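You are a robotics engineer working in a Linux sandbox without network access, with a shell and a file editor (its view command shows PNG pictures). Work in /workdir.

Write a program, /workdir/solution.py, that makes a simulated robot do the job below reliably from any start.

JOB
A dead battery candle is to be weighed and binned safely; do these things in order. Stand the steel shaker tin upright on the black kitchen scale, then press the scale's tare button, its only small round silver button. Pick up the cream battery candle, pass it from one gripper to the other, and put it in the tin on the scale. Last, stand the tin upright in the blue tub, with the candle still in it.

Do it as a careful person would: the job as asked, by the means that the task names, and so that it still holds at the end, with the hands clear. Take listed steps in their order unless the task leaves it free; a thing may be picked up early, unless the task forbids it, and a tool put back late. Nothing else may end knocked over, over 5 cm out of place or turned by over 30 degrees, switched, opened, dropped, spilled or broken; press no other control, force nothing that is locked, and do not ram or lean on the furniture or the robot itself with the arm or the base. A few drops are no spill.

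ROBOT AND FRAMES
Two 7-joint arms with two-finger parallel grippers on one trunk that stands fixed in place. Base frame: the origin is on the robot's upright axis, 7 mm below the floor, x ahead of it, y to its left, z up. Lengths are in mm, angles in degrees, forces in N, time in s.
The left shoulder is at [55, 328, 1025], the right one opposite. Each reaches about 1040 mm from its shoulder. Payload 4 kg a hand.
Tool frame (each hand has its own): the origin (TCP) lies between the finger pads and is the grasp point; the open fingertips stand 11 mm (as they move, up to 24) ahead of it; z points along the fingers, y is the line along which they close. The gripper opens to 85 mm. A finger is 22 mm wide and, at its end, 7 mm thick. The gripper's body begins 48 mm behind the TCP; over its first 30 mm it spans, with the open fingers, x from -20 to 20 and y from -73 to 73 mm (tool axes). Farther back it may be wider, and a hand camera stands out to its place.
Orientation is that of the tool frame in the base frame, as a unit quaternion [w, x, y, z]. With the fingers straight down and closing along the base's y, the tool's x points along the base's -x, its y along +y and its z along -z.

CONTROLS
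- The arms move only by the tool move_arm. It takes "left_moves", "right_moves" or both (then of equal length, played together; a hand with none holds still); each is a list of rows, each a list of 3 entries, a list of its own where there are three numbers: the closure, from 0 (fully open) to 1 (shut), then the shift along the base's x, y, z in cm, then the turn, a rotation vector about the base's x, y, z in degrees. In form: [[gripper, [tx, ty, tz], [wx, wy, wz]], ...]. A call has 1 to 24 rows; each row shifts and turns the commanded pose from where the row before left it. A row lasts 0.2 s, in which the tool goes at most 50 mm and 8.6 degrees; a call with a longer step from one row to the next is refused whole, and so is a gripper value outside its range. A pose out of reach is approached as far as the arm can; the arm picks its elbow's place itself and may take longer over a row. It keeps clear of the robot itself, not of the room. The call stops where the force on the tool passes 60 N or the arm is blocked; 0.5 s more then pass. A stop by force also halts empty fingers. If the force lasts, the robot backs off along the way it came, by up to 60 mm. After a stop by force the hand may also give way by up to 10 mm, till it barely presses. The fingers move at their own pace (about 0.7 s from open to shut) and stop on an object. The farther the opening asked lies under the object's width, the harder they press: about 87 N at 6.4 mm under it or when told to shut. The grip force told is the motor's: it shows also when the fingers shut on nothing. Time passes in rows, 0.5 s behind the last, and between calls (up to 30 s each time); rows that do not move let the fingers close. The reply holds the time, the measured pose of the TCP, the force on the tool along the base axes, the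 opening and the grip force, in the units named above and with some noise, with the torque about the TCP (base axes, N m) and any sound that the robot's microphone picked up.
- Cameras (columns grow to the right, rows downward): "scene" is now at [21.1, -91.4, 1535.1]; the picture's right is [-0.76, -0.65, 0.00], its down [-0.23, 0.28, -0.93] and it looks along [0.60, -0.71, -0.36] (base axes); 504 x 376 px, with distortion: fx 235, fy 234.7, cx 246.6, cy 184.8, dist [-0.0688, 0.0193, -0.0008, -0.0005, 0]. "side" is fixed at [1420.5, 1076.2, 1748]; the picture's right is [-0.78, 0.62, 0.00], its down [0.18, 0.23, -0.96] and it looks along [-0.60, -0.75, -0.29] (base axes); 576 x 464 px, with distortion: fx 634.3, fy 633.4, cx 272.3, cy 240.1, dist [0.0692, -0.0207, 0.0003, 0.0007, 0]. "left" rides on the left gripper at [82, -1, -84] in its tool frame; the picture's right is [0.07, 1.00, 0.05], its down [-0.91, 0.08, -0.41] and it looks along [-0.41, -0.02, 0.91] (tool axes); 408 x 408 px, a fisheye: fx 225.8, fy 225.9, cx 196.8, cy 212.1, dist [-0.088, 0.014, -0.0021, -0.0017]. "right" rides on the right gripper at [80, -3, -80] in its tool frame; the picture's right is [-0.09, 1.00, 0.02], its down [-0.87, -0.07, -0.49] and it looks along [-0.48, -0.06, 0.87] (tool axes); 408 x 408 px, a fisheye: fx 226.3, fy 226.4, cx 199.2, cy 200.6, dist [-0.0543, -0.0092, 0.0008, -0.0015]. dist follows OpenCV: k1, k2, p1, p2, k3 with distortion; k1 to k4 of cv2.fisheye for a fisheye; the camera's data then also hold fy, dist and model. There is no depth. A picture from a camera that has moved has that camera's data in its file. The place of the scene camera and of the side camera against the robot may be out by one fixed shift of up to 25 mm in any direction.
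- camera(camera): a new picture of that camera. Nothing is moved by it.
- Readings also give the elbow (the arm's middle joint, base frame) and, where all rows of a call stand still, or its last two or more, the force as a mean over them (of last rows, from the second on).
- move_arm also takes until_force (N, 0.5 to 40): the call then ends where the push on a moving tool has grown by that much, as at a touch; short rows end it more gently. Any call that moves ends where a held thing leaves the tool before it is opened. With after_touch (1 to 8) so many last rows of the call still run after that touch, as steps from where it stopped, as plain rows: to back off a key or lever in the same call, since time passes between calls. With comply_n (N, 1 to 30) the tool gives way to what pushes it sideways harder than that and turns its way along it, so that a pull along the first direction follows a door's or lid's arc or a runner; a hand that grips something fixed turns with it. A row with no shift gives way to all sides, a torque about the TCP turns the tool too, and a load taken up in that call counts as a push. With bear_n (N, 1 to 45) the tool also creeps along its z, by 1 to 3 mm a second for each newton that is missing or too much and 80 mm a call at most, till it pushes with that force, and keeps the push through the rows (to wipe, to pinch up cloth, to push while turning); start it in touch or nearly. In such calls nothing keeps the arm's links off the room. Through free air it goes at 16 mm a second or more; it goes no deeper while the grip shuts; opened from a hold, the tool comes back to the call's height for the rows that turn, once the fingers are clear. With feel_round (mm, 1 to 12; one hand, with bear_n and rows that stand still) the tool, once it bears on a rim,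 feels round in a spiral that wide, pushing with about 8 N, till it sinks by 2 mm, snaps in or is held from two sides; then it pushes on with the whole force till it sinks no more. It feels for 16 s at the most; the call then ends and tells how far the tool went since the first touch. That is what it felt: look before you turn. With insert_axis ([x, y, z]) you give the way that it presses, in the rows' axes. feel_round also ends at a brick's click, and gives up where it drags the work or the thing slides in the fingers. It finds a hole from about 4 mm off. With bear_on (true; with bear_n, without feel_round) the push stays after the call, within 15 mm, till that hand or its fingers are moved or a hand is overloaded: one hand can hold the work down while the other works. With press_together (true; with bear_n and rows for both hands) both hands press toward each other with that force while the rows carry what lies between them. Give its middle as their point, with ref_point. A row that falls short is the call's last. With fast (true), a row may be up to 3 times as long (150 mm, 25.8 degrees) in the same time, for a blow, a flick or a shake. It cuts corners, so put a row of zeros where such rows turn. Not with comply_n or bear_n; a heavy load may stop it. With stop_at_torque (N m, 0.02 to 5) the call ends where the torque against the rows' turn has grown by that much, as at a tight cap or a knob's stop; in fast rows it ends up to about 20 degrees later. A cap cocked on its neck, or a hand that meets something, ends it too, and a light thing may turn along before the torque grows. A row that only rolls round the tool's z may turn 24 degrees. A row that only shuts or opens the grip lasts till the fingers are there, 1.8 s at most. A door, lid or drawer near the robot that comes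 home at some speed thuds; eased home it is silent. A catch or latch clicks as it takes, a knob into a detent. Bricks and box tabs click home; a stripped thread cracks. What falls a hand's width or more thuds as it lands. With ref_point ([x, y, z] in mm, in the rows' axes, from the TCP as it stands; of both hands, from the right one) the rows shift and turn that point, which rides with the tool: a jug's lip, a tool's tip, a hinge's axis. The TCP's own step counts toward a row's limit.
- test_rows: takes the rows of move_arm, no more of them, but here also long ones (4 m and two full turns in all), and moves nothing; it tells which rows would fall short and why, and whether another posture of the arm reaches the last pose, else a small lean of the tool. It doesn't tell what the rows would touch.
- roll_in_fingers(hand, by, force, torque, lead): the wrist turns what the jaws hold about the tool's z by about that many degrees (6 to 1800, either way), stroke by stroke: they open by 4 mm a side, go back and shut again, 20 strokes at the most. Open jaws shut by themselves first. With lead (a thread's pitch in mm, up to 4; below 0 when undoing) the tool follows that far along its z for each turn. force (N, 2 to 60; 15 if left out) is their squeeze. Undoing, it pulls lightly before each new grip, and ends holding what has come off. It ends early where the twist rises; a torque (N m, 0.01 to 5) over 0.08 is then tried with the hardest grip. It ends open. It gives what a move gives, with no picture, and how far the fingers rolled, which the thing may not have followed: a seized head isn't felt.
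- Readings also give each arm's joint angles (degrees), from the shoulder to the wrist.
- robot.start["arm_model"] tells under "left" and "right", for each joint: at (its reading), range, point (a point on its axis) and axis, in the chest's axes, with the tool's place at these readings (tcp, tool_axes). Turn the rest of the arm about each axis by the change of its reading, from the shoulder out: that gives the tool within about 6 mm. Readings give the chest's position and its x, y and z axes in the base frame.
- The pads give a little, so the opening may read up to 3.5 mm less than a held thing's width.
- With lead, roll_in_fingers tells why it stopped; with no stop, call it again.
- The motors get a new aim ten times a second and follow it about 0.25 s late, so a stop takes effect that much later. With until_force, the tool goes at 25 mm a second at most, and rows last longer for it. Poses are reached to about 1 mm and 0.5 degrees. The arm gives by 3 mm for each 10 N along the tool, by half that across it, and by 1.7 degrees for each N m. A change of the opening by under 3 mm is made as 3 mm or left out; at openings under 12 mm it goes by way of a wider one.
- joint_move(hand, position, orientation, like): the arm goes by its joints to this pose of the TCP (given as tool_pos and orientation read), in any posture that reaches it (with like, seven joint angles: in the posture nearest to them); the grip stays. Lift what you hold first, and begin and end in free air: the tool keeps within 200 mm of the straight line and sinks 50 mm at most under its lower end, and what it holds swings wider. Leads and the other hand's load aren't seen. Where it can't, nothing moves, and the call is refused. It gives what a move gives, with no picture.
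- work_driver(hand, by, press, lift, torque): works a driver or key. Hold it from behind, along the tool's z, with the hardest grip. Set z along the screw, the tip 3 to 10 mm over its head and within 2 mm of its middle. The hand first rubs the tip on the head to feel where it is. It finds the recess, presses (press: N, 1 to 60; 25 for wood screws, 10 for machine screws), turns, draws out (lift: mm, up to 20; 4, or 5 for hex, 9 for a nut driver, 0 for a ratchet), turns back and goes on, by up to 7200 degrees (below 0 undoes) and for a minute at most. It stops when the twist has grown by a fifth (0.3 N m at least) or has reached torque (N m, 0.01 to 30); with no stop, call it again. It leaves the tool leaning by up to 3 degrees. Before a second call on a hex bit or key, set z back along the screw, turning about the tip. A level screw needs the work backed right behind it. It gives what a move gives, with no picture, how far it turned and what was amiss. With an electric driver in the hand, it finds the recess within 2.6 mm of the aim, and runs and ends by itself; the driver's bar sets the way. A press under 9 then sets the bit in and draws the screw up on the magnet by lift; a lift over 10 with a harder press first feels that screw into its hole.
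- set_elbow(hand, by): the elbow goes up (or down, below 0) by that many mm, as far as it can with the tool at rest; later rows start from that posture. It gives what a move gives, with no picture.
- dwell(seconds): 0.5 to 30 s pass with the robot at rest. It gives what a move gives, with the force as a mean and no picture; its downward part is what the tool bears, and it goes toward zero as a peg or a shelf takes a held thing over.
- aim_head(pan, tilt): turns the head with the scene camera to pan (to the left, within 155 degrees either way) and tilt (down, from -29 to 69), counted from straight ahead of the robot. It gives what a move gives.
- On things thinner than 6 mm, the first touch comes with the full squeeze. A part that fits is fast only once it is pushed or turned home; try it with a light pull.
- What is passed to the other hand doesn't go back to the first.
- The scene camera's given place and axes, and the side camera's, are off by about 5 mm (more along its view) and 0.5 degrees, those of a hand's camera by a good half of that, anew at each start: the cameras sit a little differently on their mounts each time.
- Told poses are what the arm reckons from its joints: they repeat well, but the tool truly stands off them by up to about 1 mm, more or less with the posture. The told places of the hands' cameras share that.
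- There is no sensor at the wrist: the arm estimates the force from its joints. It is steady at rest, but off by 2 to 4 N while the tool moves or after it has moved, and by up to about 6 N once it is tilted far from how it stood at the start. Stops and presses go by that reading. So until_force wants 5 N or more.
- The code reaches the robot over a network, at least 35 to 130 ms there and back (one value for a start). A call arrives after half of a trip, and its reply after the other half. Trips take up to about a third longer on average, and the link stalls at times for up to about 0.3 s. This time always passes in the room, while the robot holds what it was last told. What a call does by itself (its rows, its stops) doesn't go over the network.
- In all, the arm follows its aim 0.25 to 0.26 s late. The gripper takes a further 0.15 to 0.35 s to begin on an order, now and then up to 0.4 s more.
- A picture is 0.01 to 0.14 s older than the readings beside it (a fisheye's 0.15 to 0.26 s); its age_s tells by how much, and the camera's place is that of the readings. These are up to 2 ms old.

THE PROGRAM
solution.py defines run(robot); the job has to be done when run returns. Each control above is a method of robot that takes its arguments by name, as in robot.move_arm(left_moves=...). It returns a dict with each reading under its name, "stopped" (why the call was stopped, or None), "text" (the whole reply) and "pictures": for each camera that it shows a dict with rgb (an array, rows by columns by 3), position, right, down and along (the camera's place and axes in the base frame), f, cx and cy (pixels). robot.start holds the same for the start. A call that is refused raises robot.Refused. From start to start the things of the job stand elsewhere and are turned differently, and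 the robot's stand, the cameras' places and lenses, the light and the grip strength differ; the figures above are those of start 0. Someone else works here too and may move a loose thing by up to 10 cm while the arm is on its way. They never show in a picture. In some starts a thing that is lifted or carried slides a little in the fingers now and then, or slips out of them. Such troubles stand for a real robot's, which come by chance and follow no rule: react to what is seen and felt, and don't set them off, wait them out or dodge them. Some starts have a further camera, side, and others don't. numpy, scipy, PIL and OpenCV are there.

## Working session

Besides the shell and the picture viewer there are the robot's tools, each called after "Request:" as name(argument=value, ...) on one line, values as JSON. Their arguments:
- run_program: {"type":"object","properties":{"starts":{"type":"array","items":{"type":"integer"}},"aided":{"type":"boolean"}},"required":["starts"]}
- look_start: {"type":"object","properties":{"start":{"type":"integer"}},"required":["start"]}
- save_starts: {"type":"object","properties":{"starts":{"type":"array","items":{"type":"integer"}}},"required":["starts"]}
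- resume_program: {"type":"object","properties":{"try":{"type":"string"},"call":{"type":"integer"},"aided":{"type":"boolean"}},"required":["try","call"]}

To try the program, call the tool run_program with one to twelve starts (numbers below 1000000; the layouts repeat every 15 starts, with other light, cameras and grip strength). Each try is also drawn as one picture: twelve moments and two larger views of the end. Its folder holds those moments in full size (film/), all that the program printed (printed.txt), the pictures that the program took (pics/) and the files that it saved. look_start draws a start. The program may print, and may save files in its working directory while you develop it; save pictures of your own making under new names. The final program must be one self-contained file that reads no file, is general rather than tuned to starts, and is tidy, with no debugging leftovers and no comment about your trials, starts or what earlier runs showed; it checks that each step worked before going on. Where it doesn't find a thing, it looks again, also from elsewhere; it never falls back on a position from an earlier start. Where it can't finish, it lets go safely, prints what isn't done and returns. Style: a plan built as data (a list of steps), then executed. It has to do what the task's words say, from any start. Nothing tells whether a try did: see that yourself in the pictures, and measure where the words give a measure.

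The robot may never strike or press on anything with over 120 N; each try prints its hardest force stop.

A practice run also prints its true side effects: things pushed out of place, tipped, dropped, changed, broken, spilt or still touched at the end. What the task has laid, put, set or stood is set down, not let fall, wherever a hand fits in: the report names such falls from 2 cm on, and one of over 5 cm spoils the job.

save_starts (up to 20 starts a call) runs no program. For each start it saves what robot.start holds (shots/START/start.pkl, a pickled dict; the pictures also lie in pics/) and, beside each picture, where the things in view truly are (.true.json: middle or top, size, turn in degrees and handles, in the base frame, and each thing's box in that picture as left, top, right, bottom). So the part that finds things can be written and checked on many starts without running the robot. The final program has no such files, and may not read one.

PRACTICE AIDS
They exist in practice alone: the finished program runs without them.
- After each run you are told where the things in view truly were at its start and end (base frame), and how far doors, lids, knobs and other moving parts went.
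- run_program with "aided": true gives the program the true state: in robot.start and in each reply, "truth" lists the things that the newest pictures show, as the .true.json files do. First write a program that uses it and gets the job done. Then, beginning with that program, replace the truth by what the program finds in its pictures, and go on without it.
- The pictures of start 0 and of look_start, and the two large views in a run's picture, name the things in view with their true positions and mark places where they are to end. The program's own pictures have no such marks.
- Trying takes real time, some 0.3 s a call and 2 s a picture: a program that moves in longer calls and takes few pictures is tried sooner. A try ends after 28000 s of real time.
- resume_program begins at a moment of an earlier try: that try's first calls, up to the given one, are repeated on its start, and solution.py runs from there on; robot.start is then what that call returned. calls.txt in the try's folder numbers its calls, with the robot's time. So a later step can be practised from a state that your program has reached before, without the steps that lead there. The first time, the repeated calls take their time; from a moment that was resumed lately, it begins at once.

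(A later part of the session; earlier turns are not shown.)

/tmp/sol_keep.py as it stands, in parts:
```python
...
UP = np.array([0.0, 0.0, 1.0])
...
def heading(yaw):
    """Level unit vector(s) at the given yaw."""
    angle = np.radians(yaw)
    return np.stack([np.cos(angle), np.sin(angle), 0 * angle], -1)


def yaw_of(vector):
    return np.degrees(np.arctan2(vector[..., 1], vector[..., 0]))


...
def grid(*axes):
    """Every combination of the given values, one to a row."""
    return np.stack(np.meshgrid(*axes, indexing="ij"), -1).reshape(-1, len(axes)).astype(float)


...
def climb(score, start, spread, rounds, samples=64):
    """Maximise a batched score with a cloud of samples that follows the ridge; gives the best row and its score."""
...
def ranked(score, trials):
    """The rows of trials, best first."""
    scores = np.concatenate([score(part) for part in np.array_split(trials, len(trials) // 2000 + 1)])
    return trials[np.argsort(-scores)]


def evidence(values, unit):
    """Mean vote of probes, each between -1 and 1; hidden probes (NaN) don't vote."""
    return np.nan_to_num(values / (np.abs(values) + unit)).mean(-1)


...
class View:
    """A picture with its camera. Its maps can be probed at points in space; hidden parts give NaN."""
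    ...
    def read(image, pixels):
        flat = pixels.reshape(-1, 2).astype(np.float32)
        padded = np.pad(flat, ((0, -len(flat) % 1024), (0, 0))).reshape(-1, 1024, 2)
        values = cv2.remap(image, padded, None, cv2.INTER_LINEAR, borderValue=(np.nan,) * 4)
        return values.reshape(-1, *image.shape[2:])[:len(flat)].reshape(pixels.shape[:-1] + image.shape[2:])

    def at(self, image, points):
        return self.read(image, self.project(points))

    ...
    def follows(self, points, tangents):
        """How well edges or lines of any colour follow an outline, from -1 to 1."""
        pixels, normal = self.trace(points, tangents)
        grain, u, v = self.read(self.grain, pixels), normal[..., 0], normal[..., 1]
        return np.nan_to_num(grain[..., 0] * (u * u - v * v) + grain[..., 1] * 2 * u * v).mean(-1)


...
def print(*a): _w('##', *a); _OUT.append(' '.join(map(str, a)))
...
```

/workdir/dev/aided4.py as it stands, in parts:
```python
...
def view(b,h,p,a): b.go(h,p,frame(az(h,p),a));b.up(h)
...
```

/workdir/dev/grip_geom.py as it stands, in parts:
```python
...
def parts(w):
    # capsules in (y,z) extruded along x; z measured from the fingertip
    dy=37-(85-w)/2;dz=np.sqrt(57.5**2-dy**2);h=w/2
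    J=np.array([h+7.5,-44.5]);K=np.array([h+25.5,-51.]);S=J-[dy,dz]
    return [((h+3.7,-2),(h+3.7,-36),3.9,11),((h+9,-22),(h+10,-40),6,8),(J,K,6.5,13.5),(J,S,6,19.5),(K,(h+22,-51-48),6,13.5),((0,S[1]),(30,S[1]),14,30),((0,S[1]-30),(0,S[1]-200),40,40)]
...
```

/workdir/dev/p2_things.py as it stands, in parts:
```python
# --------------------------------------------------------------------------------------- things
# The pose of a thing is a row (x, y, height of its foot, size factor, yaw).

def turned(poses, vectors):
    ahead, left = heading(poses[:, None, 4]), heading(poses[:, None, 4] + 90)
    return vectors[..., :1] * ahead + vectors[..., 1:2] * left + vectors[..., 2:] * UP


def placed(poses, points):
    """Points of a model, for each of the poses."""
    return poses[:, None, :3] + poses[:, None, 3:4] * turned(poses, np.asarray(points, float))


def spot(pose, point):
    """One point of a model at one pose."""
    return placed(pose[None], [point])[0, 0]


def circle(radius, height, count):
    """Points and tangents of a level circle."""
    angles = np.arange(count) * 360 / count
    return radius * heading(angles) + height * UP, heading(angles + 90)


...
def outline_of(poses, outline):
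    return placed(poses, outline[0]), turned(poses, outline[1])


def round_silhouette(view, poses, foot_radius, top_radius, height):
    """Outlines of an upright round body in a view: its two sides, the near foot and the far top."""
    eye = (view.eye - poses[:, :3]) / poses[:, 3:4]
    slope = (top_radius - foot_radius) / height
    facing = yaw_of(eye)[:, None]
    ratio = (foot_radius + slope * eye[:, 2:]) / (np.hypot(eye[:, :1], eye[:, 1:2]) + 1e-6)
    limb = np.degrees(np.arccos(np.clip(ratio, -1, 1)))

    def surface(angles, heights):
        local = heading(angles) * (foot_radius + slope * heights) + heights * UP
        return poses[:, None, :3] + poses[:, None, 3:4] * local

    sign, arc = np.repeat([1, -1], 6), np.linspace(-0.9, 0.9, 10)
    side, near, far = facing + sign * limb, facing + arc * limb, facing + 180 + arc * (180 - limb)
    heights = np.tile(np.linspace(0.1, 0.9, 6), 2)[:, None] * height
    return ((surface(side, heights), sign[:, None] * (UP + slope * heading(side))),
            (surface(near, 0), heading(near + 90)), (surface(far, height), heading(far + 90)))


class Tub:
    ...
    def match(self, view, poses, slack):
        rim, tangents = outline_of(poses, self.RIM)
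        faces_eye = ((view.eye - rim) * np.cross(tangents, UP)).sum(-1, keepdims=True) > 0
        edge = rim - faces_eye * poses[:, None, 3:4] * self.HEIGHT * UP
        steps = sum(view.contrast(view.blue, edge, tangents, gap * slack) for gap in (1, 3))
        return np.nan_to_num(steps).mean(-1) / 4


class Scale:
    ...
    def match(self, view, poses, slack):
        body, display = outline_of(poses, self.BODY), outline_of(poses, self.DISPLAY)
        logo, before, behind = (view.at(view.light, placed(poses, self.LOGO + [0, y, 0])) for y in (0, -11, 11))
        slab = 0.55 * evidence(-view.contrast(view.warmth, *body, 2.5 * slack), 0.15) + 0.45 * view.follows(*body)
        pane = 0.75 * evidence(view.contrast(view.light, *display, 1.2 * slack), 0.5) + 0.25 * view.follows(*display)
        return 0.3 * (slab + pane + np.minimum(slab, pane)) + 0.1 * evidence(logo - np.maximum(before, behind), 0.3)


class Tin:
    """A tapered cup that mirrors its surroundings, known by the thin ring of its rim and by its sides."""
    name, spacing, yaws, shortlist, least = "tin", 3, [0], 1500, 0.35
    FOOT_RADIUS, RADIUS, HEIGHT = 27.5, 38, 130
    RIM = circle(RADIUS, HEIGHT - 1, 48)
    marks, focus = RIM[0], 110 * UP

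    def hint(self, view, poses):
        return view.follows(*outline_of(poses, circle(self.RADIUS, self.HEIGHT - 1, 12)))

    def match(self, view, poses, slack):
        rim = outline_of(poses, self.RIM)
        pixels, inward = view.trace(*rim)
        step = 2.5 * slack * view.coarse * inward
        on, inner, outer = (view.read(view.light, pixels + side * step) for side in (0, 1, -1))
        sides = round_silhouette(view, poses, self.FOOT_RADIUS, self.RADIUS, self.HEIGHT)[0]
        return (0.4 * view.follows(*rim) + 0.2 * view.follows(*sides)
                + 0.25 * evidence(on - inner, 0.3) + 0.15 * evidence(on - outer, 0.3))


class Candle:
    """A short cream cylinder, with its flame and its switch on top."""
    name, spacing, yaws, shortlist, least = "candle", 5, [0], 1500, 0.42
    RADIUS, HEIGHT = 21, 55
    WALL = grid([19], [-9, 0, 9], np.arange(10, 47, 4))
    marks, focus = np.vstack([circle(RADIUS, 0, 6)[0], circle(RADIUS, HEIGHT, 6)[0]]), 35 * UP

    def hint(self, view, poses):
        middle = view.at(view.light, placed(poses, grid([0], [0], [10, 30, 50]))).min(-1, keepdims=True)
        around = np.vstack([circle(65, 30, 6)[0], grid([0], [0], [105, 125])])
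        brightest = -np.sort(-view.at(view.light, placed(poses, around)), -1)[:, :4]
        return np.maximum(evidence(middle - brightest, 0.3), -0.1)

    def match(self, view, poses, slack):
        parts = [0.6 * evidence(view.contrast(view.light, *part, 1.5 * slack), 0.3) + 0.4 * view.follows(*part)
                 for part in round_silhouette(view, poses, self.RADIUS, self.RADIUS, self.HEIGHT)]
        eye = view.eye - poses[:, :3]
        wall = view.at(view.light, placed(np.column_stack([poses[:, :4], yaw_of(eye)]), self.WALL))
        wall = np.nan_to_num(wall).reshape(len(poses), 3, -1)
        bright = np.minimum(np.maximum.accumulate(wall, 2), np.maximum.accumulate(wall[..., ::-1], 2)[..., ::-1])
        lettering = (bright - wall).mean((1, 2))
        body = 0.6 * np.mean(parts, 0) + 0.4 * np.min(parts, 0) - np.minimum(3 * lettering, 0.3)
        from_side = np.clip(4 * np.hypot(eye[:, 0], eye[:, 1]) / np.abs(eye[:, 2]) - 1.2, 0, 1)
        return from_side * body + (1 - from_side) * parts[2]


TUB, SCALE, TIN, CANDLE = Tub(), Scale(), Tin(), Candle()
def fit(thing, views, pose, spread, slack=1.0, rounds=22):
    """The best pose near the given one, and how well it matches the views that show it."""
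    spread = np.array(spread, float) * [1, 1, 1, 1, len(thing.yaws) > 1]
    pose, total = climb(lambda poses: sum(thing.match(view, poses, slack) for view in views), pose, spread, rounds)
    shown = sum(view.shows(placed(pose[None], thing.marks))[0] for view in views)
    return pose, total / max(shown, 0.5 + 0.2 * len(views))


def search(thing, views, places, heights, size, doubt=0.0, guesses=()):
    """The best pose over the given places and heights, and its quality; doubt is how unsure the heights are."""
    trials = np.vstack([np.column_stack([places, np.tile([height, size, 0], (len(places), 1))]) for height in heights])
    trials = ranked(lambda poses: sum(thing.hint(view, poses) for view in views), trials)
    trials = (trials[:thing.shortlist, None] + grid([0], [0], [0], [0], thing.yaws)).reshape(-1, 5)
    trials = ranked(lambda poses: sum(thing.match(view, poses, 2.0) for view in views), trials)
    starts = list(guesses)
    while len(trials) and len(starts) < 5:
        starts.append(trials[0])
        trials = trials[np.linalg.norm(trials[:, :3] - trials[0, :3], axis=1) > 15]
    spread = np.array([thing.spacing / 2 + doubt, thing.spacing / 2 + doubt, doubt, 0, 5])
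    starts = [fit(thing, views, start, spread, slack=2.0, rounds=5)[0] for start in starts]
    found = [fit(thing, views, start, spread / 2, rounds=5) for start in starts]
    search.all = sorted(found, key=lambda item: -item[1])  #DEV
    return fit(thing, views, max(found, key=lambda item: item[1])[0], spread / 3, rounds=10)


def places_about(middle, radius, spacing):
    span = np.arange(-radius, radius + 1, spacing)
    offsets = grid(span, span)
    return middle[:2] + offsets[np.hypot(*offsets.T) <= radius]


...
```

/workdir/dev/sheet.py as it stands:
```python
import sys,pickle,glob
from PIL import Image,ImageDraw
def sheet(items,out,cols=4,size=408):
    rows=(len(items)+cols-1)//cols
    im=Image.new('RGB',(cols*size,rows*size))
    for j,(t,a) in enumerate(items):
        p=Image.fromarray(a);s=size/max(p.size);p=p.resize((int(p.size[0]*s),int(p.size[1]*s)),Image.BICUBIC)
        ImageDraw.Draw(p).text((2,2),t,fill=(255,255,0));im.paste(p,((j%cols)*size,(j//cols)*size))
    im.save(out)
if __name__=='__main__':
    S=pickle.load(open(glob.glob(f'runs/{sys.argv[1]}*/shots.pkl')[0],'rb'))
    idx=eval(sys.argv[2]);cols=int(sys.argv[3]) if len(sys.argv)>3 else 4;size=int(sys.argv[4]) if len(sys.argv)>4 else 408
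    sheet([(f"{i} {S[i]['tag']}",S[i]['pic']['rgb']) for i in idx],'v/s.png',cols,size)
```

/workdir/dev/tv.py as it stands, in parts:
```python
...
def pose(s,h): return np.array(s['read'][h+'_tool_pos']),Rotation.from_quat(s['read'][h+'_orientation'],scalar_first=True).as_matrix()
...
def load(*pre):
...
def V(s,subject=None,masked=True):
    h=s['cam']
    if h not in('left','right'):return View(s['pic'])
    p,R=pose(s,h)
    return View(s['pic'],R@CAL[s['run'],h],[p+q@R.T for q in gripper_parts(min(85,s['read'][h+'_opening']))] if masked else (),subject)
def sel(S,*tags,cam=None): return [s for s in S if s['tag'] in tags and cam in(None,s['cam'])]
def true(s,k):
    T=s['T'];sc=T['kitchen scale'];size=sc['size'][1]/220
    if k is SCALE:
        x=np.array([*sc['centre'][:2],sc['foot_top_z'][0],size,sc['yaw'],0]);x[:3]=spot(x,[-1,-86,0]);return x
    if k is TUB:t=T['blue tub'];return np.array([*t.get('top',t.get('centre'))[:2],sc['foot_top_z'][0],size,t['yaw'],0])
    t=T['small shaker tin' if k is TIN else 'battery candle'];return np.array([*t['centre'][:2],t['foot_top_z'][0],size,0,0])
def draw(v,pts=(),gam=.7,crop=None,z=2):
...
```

View /workdir/v/s.png

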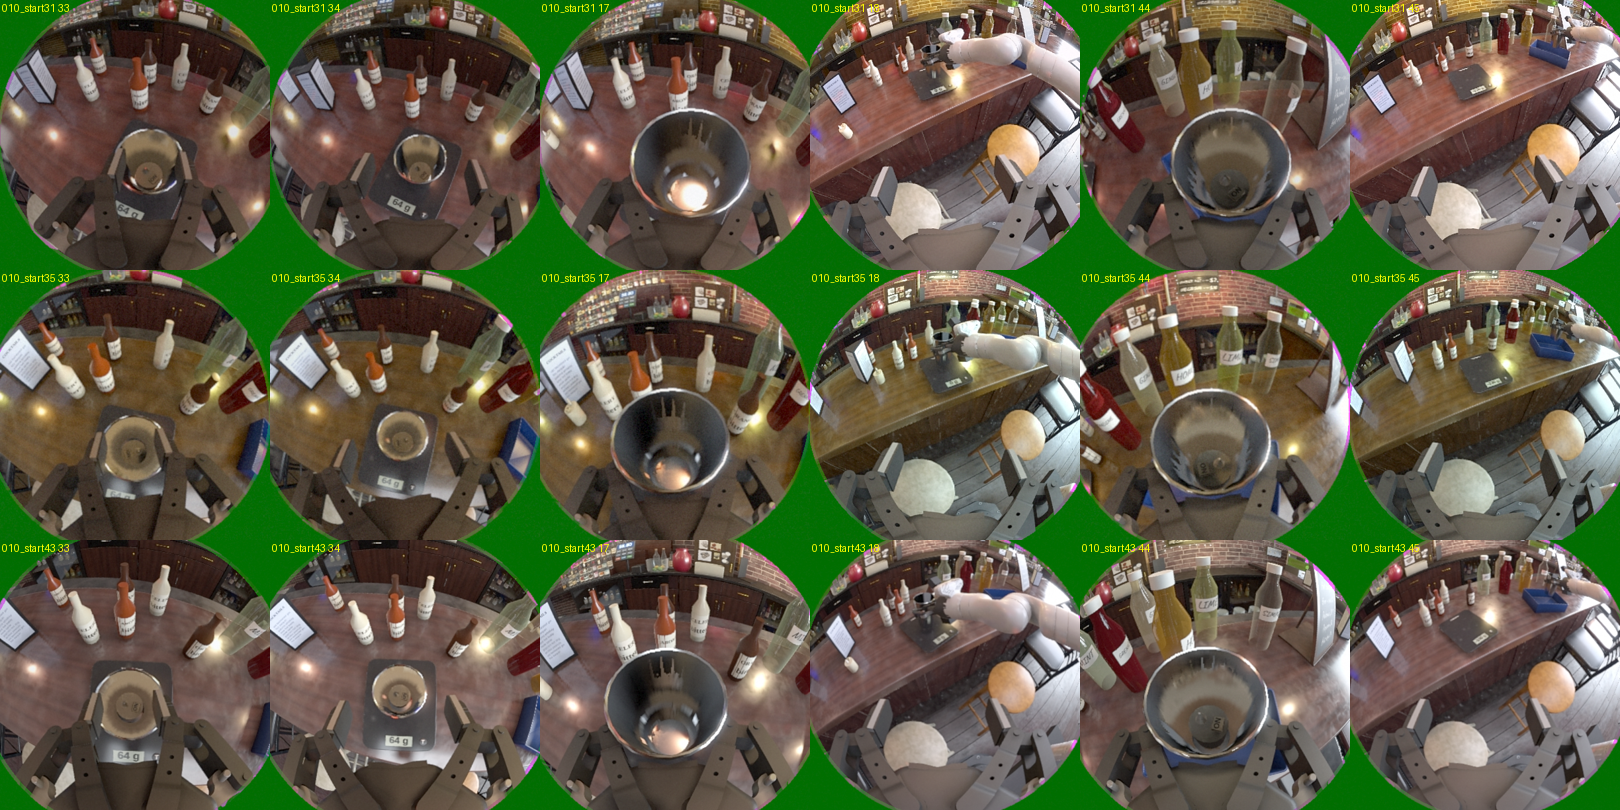

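```bash
cd /workdir; mkdir -p dev/old; cp dev/p*_*.py dev/old/; python - <<'E'
import re
f='dev/p2_things.py';s=open(f).read()
def rep(a,b):
    global s
    assert s.count(a)==1,(a,s.count(a));s=s.replace(a,b)
rep('''# The pose of a thing is a row (x, y, height of its foot, size factor, yaw).

def turned(poses, vectors):
    ahead, left = heading(poses[:, None, 4]), heading(poses[:, None, 4] + 90)
    return vectors[..., :1] * ahead + vectors[..., 1:2] * left + vectors[..., 2:] * UP


def placed(poses, points):
    """Points of a model, for each of the poses."""
    return poses[:, None, :3] + poses[:, None, 3:4] * turned(poses, np.asarray(points, float))
''','''# The pose of a thing is a row: x, y and z of its foot, its size factor, its yaw, and its lean toward that yaw.

def frames(poses):
    """The model's own axes, as rows, for each of the poses."""
    ahead, lean = heading(poses[:, 4]), np.radians(poses[:, 5:])
    cos, sin = np.cos(lean), np.sin(lean)
    return np.stack([ahead * cos - UP * sin, heading(poses[:, 4] + 90), UP * cos + ahead * sin], 1)


def placed(poses, points):
    """Points of a model, for each of the poses."""
    return poses[:, None, :3] + np.asarray(points, float) @ (poses[:, None, 3:4] * frames(poses))


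def eye_in_model(view, poses):
    return np.einsum("nij,nj->ni", frames(poses), view.eye - poses[:, :3]) / poses[:, 3:4]
''')
rep("turned(poses, outline[1])","outline[1] @ frames(poses)")
rep('''    """Outlines of an upright round body in a view: its two sides, the near foot and the far top."""
    eye = (view.eye - poses[:, :3]) / poses[:, 3:4]
''','''    """Outlines of a round body seen from above: its two sides, the near foot and the far top."""
    eye = eye_in_model(view, poses)
''')
rep('''    def surface(angles, heights):
        local = heading(angles) * (foot_radius + slope * heights) + heights * UP
        return poses[:, None, :3] + poses[:, None, 3:4] * local
''','''    def outline(angles, heights, tangents):
        return outline_of(poses, (heading(angles) * (foot_radius + slope * heights) + heights * UP, tangents))
''')
rep('''    return ((surface(side, heights), sign[:, None] * (UP + slope * heading(side))),
            (surface(near, 0), heading(near + 90)), (surface(far, height), heading(far + 90)))
''','''    return (outline(side, heights, sign[:, None] * (UP + slope * heading(side))),
            outline(near, 0, heading(near + 90)), outline(far, height, heading(far + 90)))


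def from_side(view, poses):
    """How much of a round body's wall shows: 0 from straight above it, 1 from well to one side."""
    eye = eye_in_model(view, poses)
    return np.clip(4 * np.hypot(eye[:, 0], eye[:, 1]) / np.abs(eye[:, 2]) - 1.2, 0, 1)
''')
rep('''logo - np.maximum(before, behind), 0.3)
''','''logo - np.maximum(before, behind), 0.3)

    def digits(self, view, pose):
        """How many digits the weight has, from the width of the centred text; None if it can't be read."""
        across = np.arange(-28, 28.1, 0.5)
        pane = placed(pose[None], grid(across, np.arange(-10, 10.1, 0.5), [self.HEIGHT]))
        light = view.at(view.light, pane.reshape(len(across), -1, 3))
        if np.isnan(light).any():
            return None
        ink = cv2.morphologyEx(light, cv2.MORPH_BLACKHAT, np.ones((17, 1)))[:, 10:-10].mean(1)
        if ink.max() < 0.1:
            return None
        return round((np.abs(across[ink > 0.25 * ink.max()]).max() - 9.5) / 5.3)
''')
rep('''        return (0.4 * view.follows(*rim) + 0.2 * view.follows(*sides)
                + 0.25 * evidence(on - inner, 0.3) + 0.15 * evidence(on - outer, 0.3))
''','''        share = 0.2 * from_side(view, poses)
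        return ((0.6 - share) * view.follows(*rim) + share * view.follows(*sides)
                + 0.25 * evidence(on - inner, 0.3) + 0.15 * evidence(on - outer, 0.3))

    def radius_at(self, height):
        return np.interp(height, [0, self.HEIGHT], [self.FOOT_RADIUS, self.RADIUS])

    def creaminess(self, view, pose):
        """Seen from above, the far inner wall mirrors a candle, and is then paler and warmer than the steel over it."""
        facing = np.r_[pose[:4], yaw_of(pose[:3] - view.eye), pose[5]][None]

        def wall(turns, heights):
            turn, height = grid(turns, heights).T
            points = placed(facing, heading(turn) * (self.radius_at(height)[:, None] - 2) + height[:, None] * UP)
            return np.array([np.nanmedian(view.at(image, points)) for image in (view.light, view.warmth)])

        return wall([-50, -40, -30, -20, 20, 30, 40, 50], [55, 65, 75]) - wall([-75, -60, -45, 45, 60, 75], [116, 120])
''')
rep('''        eye = view.eye - poses[:, :3]
        wall = view.at(view.light, placed(np.column_stack([poses[:, :4], yaw_of(eye)]), self.WALL))
''','''        facing = yaw_of(eye_in_model(view, poses))[:, None]
        wall = view.at(view.light, placed(poses, self.RADIUS * heading(facing + self.WALL[:, 0]) + self.WALL[:, 1:] * UP))
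''')
rep("WALL = grid([19], [-9, 0, 9], np.arange(10, 47, 4))","WALL = grid([-25, 0, 25], np.arange(10, 47, 4))")
rep('''        from_side = np.clip(4 * np.hypot(eye[:, 0], eye[:, 1]) / np.abs(eye[:, 2]) - 1.2, 0, 1)
        return from_side * body + (1 - from_side) * parts[2]
''','''        share = from_side(view, poses)
        return share * body + (1 - share) * parts[2]

    def radius_at(self, height):
        return self.RADIUS
''')
rep("spread = np.array(spread, float) * [1, 1, 1, 1, len(thing.yaws) > 1]","spread = np.append(spread, 0) * [1, 1, 1, 1, len(thing.yaws) > 1, 0]")
rep("np.tile([height, size, 0], (len(places), 1))]) for height in heights])","np.tile([z, size, 0, 0], (len(places), 1))]) for z in heights])")
rep("grid([0], [0], [0], [0], thing.yaws)).reshape(-1, 5)","grid([0], [0], [0], [0], thing.yaws, [0])).reshape(-1, 6)")
rep('''def places_about(''','''def fit_held(thing, views, pose, pivot):
    """The pose of a thing that may have slid in the fingers, or swung about the line through pivot between them."""
    ahead = heading(pose[4])
    offset = frames(pose[None])[0] @ (pose[:3] - pivot)

    def poses(slips):
        """Each slip is the way that the thing went along its own three axes, and its lean."""
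        rows = np.tile(pose, (len(slips), 1))
        rows[:, 5] = slips[:, 3]
        rows[:, :3] = pivot + np.einsum("ni,nij->nj", offset + slips[:, :3], frames(rows))
        return rows

    def score(slips, slack=1.0):
        unlikely = 0.004 * np.abs(slips[:, 0]) + 0.002 * np.minimum(np.abs(slips[:, 3] - pose[5]), 10)
        return np.mean([thing.match(view, poses(slips), slack) for view in views], 0) - unlikely

    trials = grid(range(-6, 13, 3), [0], range(-24, 7, 3), pose[5] + np.arange(-45, 21, 5))
    found = [climb(score, start, [1.5, 1.5, 1.5, 2], 10) for start in ranked(lambda slips: score(slips, 2.0), trials)[:4]]
    slip, quality = max(found, key=lambda item: item[1])
    return poses(slip[None])[0], quality


def places_about(''')
rep("    ahead = heading(pose[4])\n","")
open(f,'w').write(s)
E
cat > /tmp/a.py <<'E'
exec(open('dev/tv.py').read())
import warnings;warnings.simplefilter('ignore')
def dig(s):
    v=V(s);p,q=fit(SCALE,[v],true(s,SCALE),[2,2,0,0,1]);return SCALE.digits(v,p)
def cr(s,m=False):
    t=true(s,TIN);v=V(s,spot(t,TIN.focus),m);p,q=fit(TIN,[v],t,[1,1,1,0,0],rounds=6);return '%s%.2f'%(TIN.creaminess(v,p).round(1),q)
for n,S in load('010','009'):
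    A=sel(S,'press_tare/look');B=sel(S,'put_candle_in_tin/look');C=sel(S,'press_tare/locate/inspect/look');G=sel(S,'stand_tin/look',cam='right')
    if not B:continue
    print(n[9:],[dig(s) for s in C[:2]+A[-2:]+B[1:]],'empty',*[cr(s) for s in G[:2]],'full',*[cr(s) for s in B[2:]+G[-2:]+S[-2:]])
E
export OMP_NUM_THREADS=1; python /tmp/a.py
cat > /tmp/b.py <<'E'
exec(open('dev/tv.py').read())
for n,S in load('010','009'):
    G=sel(S,'stand_tin/look',cam='right');o=[]
    for s in G[:1]+G[-1:]:
        p,R=pose(s,'right');t=true(s,TIN);t[4]=yaw_of(R[:,2]);t0=time.time()
        r,q=fit_held(TIN,[V(s,p,False)],t+[1,1,3,0,0,0],p);o+=[(r-t)[[0,1,2,5]].round(1),round(q,2)]
    G=sel(S,'pass_candle/look')[-2:]
    if G:
        p,R=pose(G[0],'left');t=true(G[1],CANDLE);t[4]=yaw_of(R[:,2]);t0=time.time()
        r,q=fit_held(CANDLE,[V(s,t[:3],False) for s in G],t+[1,1,3,0,0,0],p);o+=['candle',(r-t)[[0,1,2,5]].round(1),round(q,2),G[1]['T']['battery candle']['tilt'],round(time.time()-t0,1)]
    print(n[9:],*o)
E
python /tmp/b.py
```

```text
12 [3, 3, 3, 1, None, None, 3] empty [-0.1  0.1]0.70 [0.2 0.4]0.66 full [-0.4  0. ]0.61 [0.6 0.5]0.62 [0.6 0.5]0.64 [0.3 0.3]0.73 [0.9 0.2]0.66 [0.5 0.4]0.64
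9 [3, 3, 3, 1, None, 3, 2] empty [-0.3  0.1]0.72 [-0.2  0.2]0.62 full [-0.5  0.1]0.47 [0.3 0.4]0.70 [0.5 0.4]0.64 [0.4 0.4]0.73 [0.7 0.2]0.68 [0.7 0.4]0.63
30 [3, 3, 3, 1, None, 2, 2] empty [0.2 0.5]0.72 [0.1 0.4]0.68 full [-0.6 -0.1]0.51 [0.2 0.5]0.69 [0.2 0.5]0.72 [0.1 0.4]0.68 [0.4 0.5]0.64 [0.4 0.4]0.66
31 [3, 3, 3, 1, None, 3, 2] empty [-0.5  0.1]0.71 [0.4 0.5]0.70 full [0.3 0.3]0.65 [0.3 0.5]0.62 [0.4 0.4]0.71 [0.2 0.5]0.74 [0.3 0.1]0.65 [0.5 0.2]0.65
33 [3, 3, 3, 1, None, None, 3] empty [-0.5  0.1]0.73 [0.1 0.3]0.64 full [-0.5 -0. ]0.62 [0.7 0.4]0.66 [0.5 0.3]0.66 [0.4 0.3]0.73 [0.7 0.2]0.68 [0.6 0.3]0.63
34 [3, 3, 3, 1, 2, 2, 2] empty [0.3 0.4]0.74 [0.3 0.4]0.75 full [-0.5  0. ]0.54 [0.2 0.4]0.70 [0.1 0.2]0.69 [0.2 0.3]0.75 [0.6 0.1]0.70 [0.3 0.1]0.62
35 [3, 3, 3, 1, None, 3, 3] empty [0.2 0.2]0.69 [0.2 0.3]0.68 full [-0.6 -0.1]0.56 [0.1 0.4]0.66 [0.3 0.4]0.68 [0.3 0.3]0.75 [ 0.5 -0.1]0.61 [0.4 0.1]0.61
37 [3, 3, 3, 1, None, 2, 2] empty [0.3 0.2]0.74 [0.3 0.4]0.70 full [-0.6 -0.1]0.56 [0.2 0.6]0.70 [0.4 0.4]0.70 [0.2 0.3]0.74 [0.4 0.1]0.69 [0.4 0.2]0.69
38 [3, 3, 3, 1, None, None, 2] empty [-0.3  0.1]0.71 [0.1 0.3]0.65 full [0.  0.2]0.66 [0.1 0.4]0.65 [0.4 0.5]0.64 [0.2 0.4]0.73 [ 0.5 -0. ]0.67 [0.4 0.2]0.68
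40 [3, 3, 3, 1, None, 2, 2] empty [0.1 0.1]0.73 [0.3 0.3]0.67 full [-0.6 -0.1]0.55 [0.2 0.5]0.71 [0.4 0.3]0.69 [0.2 0.4]0.70 [0.5 0.1]0.69 [0.4 0.1]0.74
43 [3, 3, 3, 1, None, 2, 3] empty [-0.1  0.1]0.69 [0.1 0.3]0.70 full [-0.5  0. ]0.57 [0.4 0.3]0.67 [0.5 0.3]0.69 [0.4 0.2]0.73 [0.8 0.1]0.64 [0.8 0.3]0.65
12 [ 0.7 -0.1 -0.5  0.1] 0.7 [-0.3 -0.1 -0.1  0.8] 0.72 candle [  7.9  -9.1   2.2 -13.9] 0.62 0 0.2
9 [-1.3  2.3  0.8  1.8] 0.72 [-1.5  3.9  1.9  2.4] 0.73 candle [  5.8  -8.1   1.3 -12. ] 0.7 1 0.2
30 [-1.2 -0.6  0.9  0.7] 0.71 [-1.2 -0.6  1.8  0.6] 0.68 candle [ 0.8 -0.8  0.  -1.1] 0.7 0 0.2
31 [ 1.  -1.2 -0.4  0.1] 0.71 [-0.8 -0.3  0.5  1. ] 0.73 candle [  5.1 -11.1   0.2 -15.6] 0.65 0 0.2
32
33 [ 0.1  0.1 -1.4  0.4] 0.73 [-2.5 -0.  -0.2  1.7] 0.73 candle [  7.8 -11.9   2.5 -16. ] 0.61 0 0.2
34 [ 0.7 -0.3 -0.6  0. ] 0.75 [ 0.1  0.5 -0.6  0.6] 0.75 candle [ 4.8 -4.6  0.7 -9. ] 0.71 0 0.2
35 [ 0.4 -1.1  0.5  0.3] 0.69 [-1.1 -1.6  0.6  0.9] 0.75 candle [  6.7  -7.    0.1 -12.3] 0.63 0 0.2
36
37 [-0.2 -0.7  1.6  0.6] 0.74 [-1.2 -0.9  1.5  0.6] 0.74 candle [ 10.4  -6.3   0.1 -14.6] 0.6 0 0.2
38 [ 0.6 -1.5 -1.4  0.3] 0.7 [-2.4  0.4 -0.5  1.9] 0.73 candle [  7.8 -10.2  -1.3 -13.5] 0.7 0 0.2
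40 [0.6 0.  0.4 0.2] 0.73 [-0.2  1.8  0.8  1.1] 0.71 candle [  7.9  -5.1   0.3 -12.3] 0.67 1 0.2
41
43 [-0.2 -1.1  0.1  1. ] 0.69 [-1.3  0.3 -0.9  1.5] 0.73 candle [  5.2  -5.9   1.1 -11.3] 0.66 1 0.2
```

```bash
cd /workdir; python - <<'E'
import re
f='dev/p2_things.py';s=open(f).read()
def rep(a,b):
    global s
    assert s.count(a)==1,(a,s.count(a));s=s.replace(a,b)
a=s.index('\n    def creaminess');b=s.index('\n\nclass Candle');s=s[:a]+s[b:]
rep('''    trials = grid(range(-6, 13, 3), [0], range(-24, 7, 3), pose[5] + np.arange(-45, 21, 5))
    found = [climb(score, start, [1.5, 1.5, 1.5, 2], 10) for start in ranked(lambda slips: score(slips, 2.0), trials)[:4]]
''','''    trials = grid(range(-6, 13, 3), [0], range(-27, 7, 3), pose[5] + np.array(thing.swings))
    starts = ranked(lambda slips: score(slips, 2.0), trials)[:4]
    found = [climb(score, start, [1.5, 1.5, 1.5, 2 * (len(thing.swings) > 1)], 10) for start in starts]
''')
rep("marks, focus = RIM[0], 110 * UP","marks, focus, swings = RIM[0], 110 * UP, range(-50, 26, 5)")
rep("marks, focus = np.vstack([circle(RADIUS, 0, 6)[0], circle(RADIUS, HEIGHT, 6)[0]]), 35 * UP","marks, focus, swings = np.vstack([circle(RADIUS, 0, 6)[0], circle(RADIUS, HEIGHT, 6)[0]]), 35 * UP, [0]")
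open(f,'w').write(s)
E
ls runs/013_start36/pics | tail -8
cat > /tmp/a.py <<'E'
exec(open('dev/tv.py').read())
import json;from PIL import Image
list(load('010_start36'))
f=sorted(glob.glob('runs/013_start36/pics/*right.png'))[-1];pic=json.load(open(f[:-3]+'json'));pic['rgb']=np.array(Image.open(f).convert('RGB'))
n,S=next(load('010_start36'));_,R=pose(S[15],'right');p=np.array([913.6,-362.4,1257.2])
v=View(pic,R@CAL[n,'right'],(),p);t=np.array([913.5,-363,1082.1+83.7,1.07,yaw_of(R[:,2]),0])
r,q=fit_held(TIN,[v],t,p);print(r,q,spot(r,65*UP))
it=[('tilt',draw(v,[placed(r[None],TIN.marks)]))]+[(str(i),draw(V(S[i]))) for i in (18,19)]
sheet(it,'v/s.png',3,450)
for n,S in load('010_start31','010_start35'):
    for s in sel(S,'put_candle_in_tin/look')[2:]+sel(S,'press_tare/look'):
        v=V(s);pose_,q=fit(SCALE,[v],true(s,SCALE),[2,2,0,0,1]);across=np.arange(-28,28.1,.5)
        light=v.at(v.light,placed(pose_[None],grid(across,np.arange(-10,10.1,.5),[18])).reshape(len(across),-1,3))
        ink=cv2.morphologyEx(light,cv2.MORPH_BLACKHAT,np.ones((17,1)))[:,10:-10].mean(1)
        print(round(ink.max(),2),across[ink>.25*ink.max()][[0,-1]])
E
export OMP_NUM_THREADS=1; python /tmp/a.py
```

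```text
064_right.json
064_right.png
066_right.json
066_right.png
068_right.json
068_right.png
071_right.json
071_right.png
[ 937.15 -363.69 1154.81    1.07   -1.9   -11.26] 0.570148519210485 [ 923.59 -363.24 1223.02]
0.38 [-28.   20.5]
0.28 [-20.   20.5]
0.6 [-22.  24.]
0.62 [-15.  14.]
0.16 [-21.  28.]
0.27 [-20.5  28. ]
0.53 [-22.5  24. ]
0.51 [-15.5  14. ]
```

View /workdir/v/s.png

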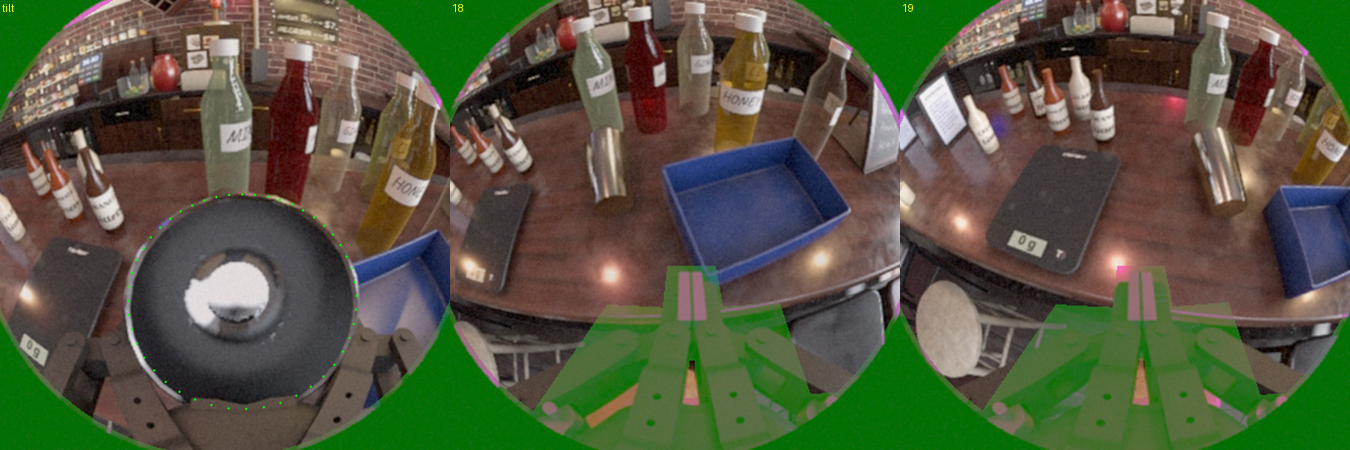

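```bash
cd /workdir; python - <<'E'
f='dev/p2_things.py';s=open(f).read()
def rep(a,b):
    global s
    assert s.count(a)==1,(a,s.count(a));s=s.replace(a,b)
a=s.index('        across = np.arange(-28');b=s.index('\n\nclass Tin')
s=s[:a]+'''        across = np.arange(-42, 42.1, 0.5)
        inside = np.abs(across) < 28
        points = placed(pose[None], grid(across, np.arange(-5, 5.1, 0.5), [self.HEIGHT]))
        light = view.at(view.light, points.reshape(len(across), -1, 3))
        ink = cv2.morphologyEx(np.nan_to_num(light), cv2.MORPH_BLACKHAT, np.ones((17, 1))).mean(1) * inside
        if np.isnan(light[inside]).any() or ink.max() < 0.08:
            return None
        return round((np.abs(across[ink > 0.25 * ink.max()]).max() - 10.5) / 4.7)
'''+s[b:]
rep('''        return ((0.6 - share) * view.follows(*rim) + share * view.follows(*sides)
''','''        floor = outline_of(poses, self.FLOOR)
        return (0.4 * view.follows(*rim) + share * view.follows(*sides) + (0.2 - share) * view.follows(*floor)
''')
rep("    RIM = circle(RADIUS, HEIGHT - 1, 48)\n","    RIM, FLOOR = circle(RADIUS, HEIGHT - 1, 48), circle(FOOT_RADIUS - 1.5, 3, 16)\n")
open(f,'w').write(s)
E
export OMP_NUM_THREADS=1; sed -i '/^for n,S in load(.010_start31/,$d' /tmp/a.py; cat >> /tmp/a.py <<'E'
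def dig(s):
    v=V(s);p,q=fit(SCALE,[v],true(s,SCALE),[2,2,0,0,1]);return SCALE.digits(v,p)
for n,S in load('010','009'):
    A=sel(S,'press_tare/look');B=sel(S,'put_candle_in_tin/look');C=sel(S,'press_tare/locate/inspect/look');F=[s for s in S if 'find_scale' in s['tag']]
    if B:print(n[9:],[dig(s) for s in F+C[:2]+A[-2:]+B[2:]],end=' ')
E
python /tmp/a.py; echo; python /tmp/b.py
```

```text
[ 971.95 -364.76 1167.61    1.07   -1.9   -29.69] 0.5096806540369629 [ 937.53 -363.62 1228.03]
12 [1, 1, 3, 3, 3, 1, None, 2] 9 [1, 1, 3, 3, 3, 1, 2, 2] 30 [1, 1, 3, 3, 3, 1, 2, 2] 31 [1, 1, 3, 3, 3, 1, 2, 2] 33 [1, 1, 3, 3, 3, 1, None, 2] 34 [1, 1, 3, 3, 3, 1, 2, 2] 35 [1, 1, 3, 3, 3, 1, 2, 2] 37 [1, 1, 3, 3, 3, 1, 2, 2] 38 [1, 1, 3, 3, 3, 1, None, 2] 40 [1, 1, 3, 3, 3, 1, 2, 2] 43 [1, 1, 3, 3, 3, 1, 2, 2] 
12 [ 0.8 -0.1 -0.4  0.1] 0.64 [ 1.3 -0.8 -0.2  0. ] 0.58 candle [-0.1 -0.3  2.7  0. ] 0.52 0 0.2
9 [-0.4  0.6  0.5  1. ] 0.64 [-1.2  2.1  1.6  1.6] 0.63 candle [0.4 0.2 1.3 0. ] 0.68 1 0.2
30 [-2.2  1.   1.3  1.6] 0.67 [-0.6 -1.4  1.8  0.1] 0.63 candle [ 0.3 -0.3  0.4  0. ] 0.69 0 0.2
31 [-0.3 -1.2 -0.1  0.7] 0.66 [-0.1 -0.5  0.3  0.6] 0.65 candle [-0.2 -0.1  1.3  0. ] 0.46 0 0.2
32
33 [-0.7  0.4 -1.2  0.7] 0.66 [-4.7  0.8  0.3  2.8] 0.62 candle [-0.8 -0.6  0.8  0. ] 0.55 0 0.2
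34 [ 0.5 -0.3 -0.5  0.1] 0.67 [ 1.1  0.4 -0.7  0.1] 0.65 candle [-0.   0.2  1.1  0. ] 0.63 0 0.2
35 [ 0.4 -0.9  0.7  0.3] 0.62 [ 0.7 -2.3  0.3  0. ] 0.66 candle [ 0.7 -0.2  0.2  0. ] 0.58 0 0.2
36
37 [-2.5 -0.4  2.   1.7] 0.67 [ 0.1 -1.4  1.5 -0.1] 0.67 candle [ 1.  -0.3 -0.3  0. ] 0.53 0 0.2
38 [ 0.6 -1.4 -1.3  0.3] 0.64 [-0.3 -0.4 -0.7  0.9] 0.65 candle [ 1.4 -0.7 -1.3  0. ] 0.59 0 0.2
40 [-1.1  0.3  0.8  1. ] 0.66 [-0.4  1.9  0.9  1.2] 0.63 candle [-0.2  0.3  0.7  0. ] 0.59 1 0.2
41
43 [-0.1 -1.3  0.3  0.9] 0.61 [-0.1  0.1 -0.9  0.9] 0.63 candle [-1.3 -0.4  2.5  0. ] 0.54 1 0.2
```

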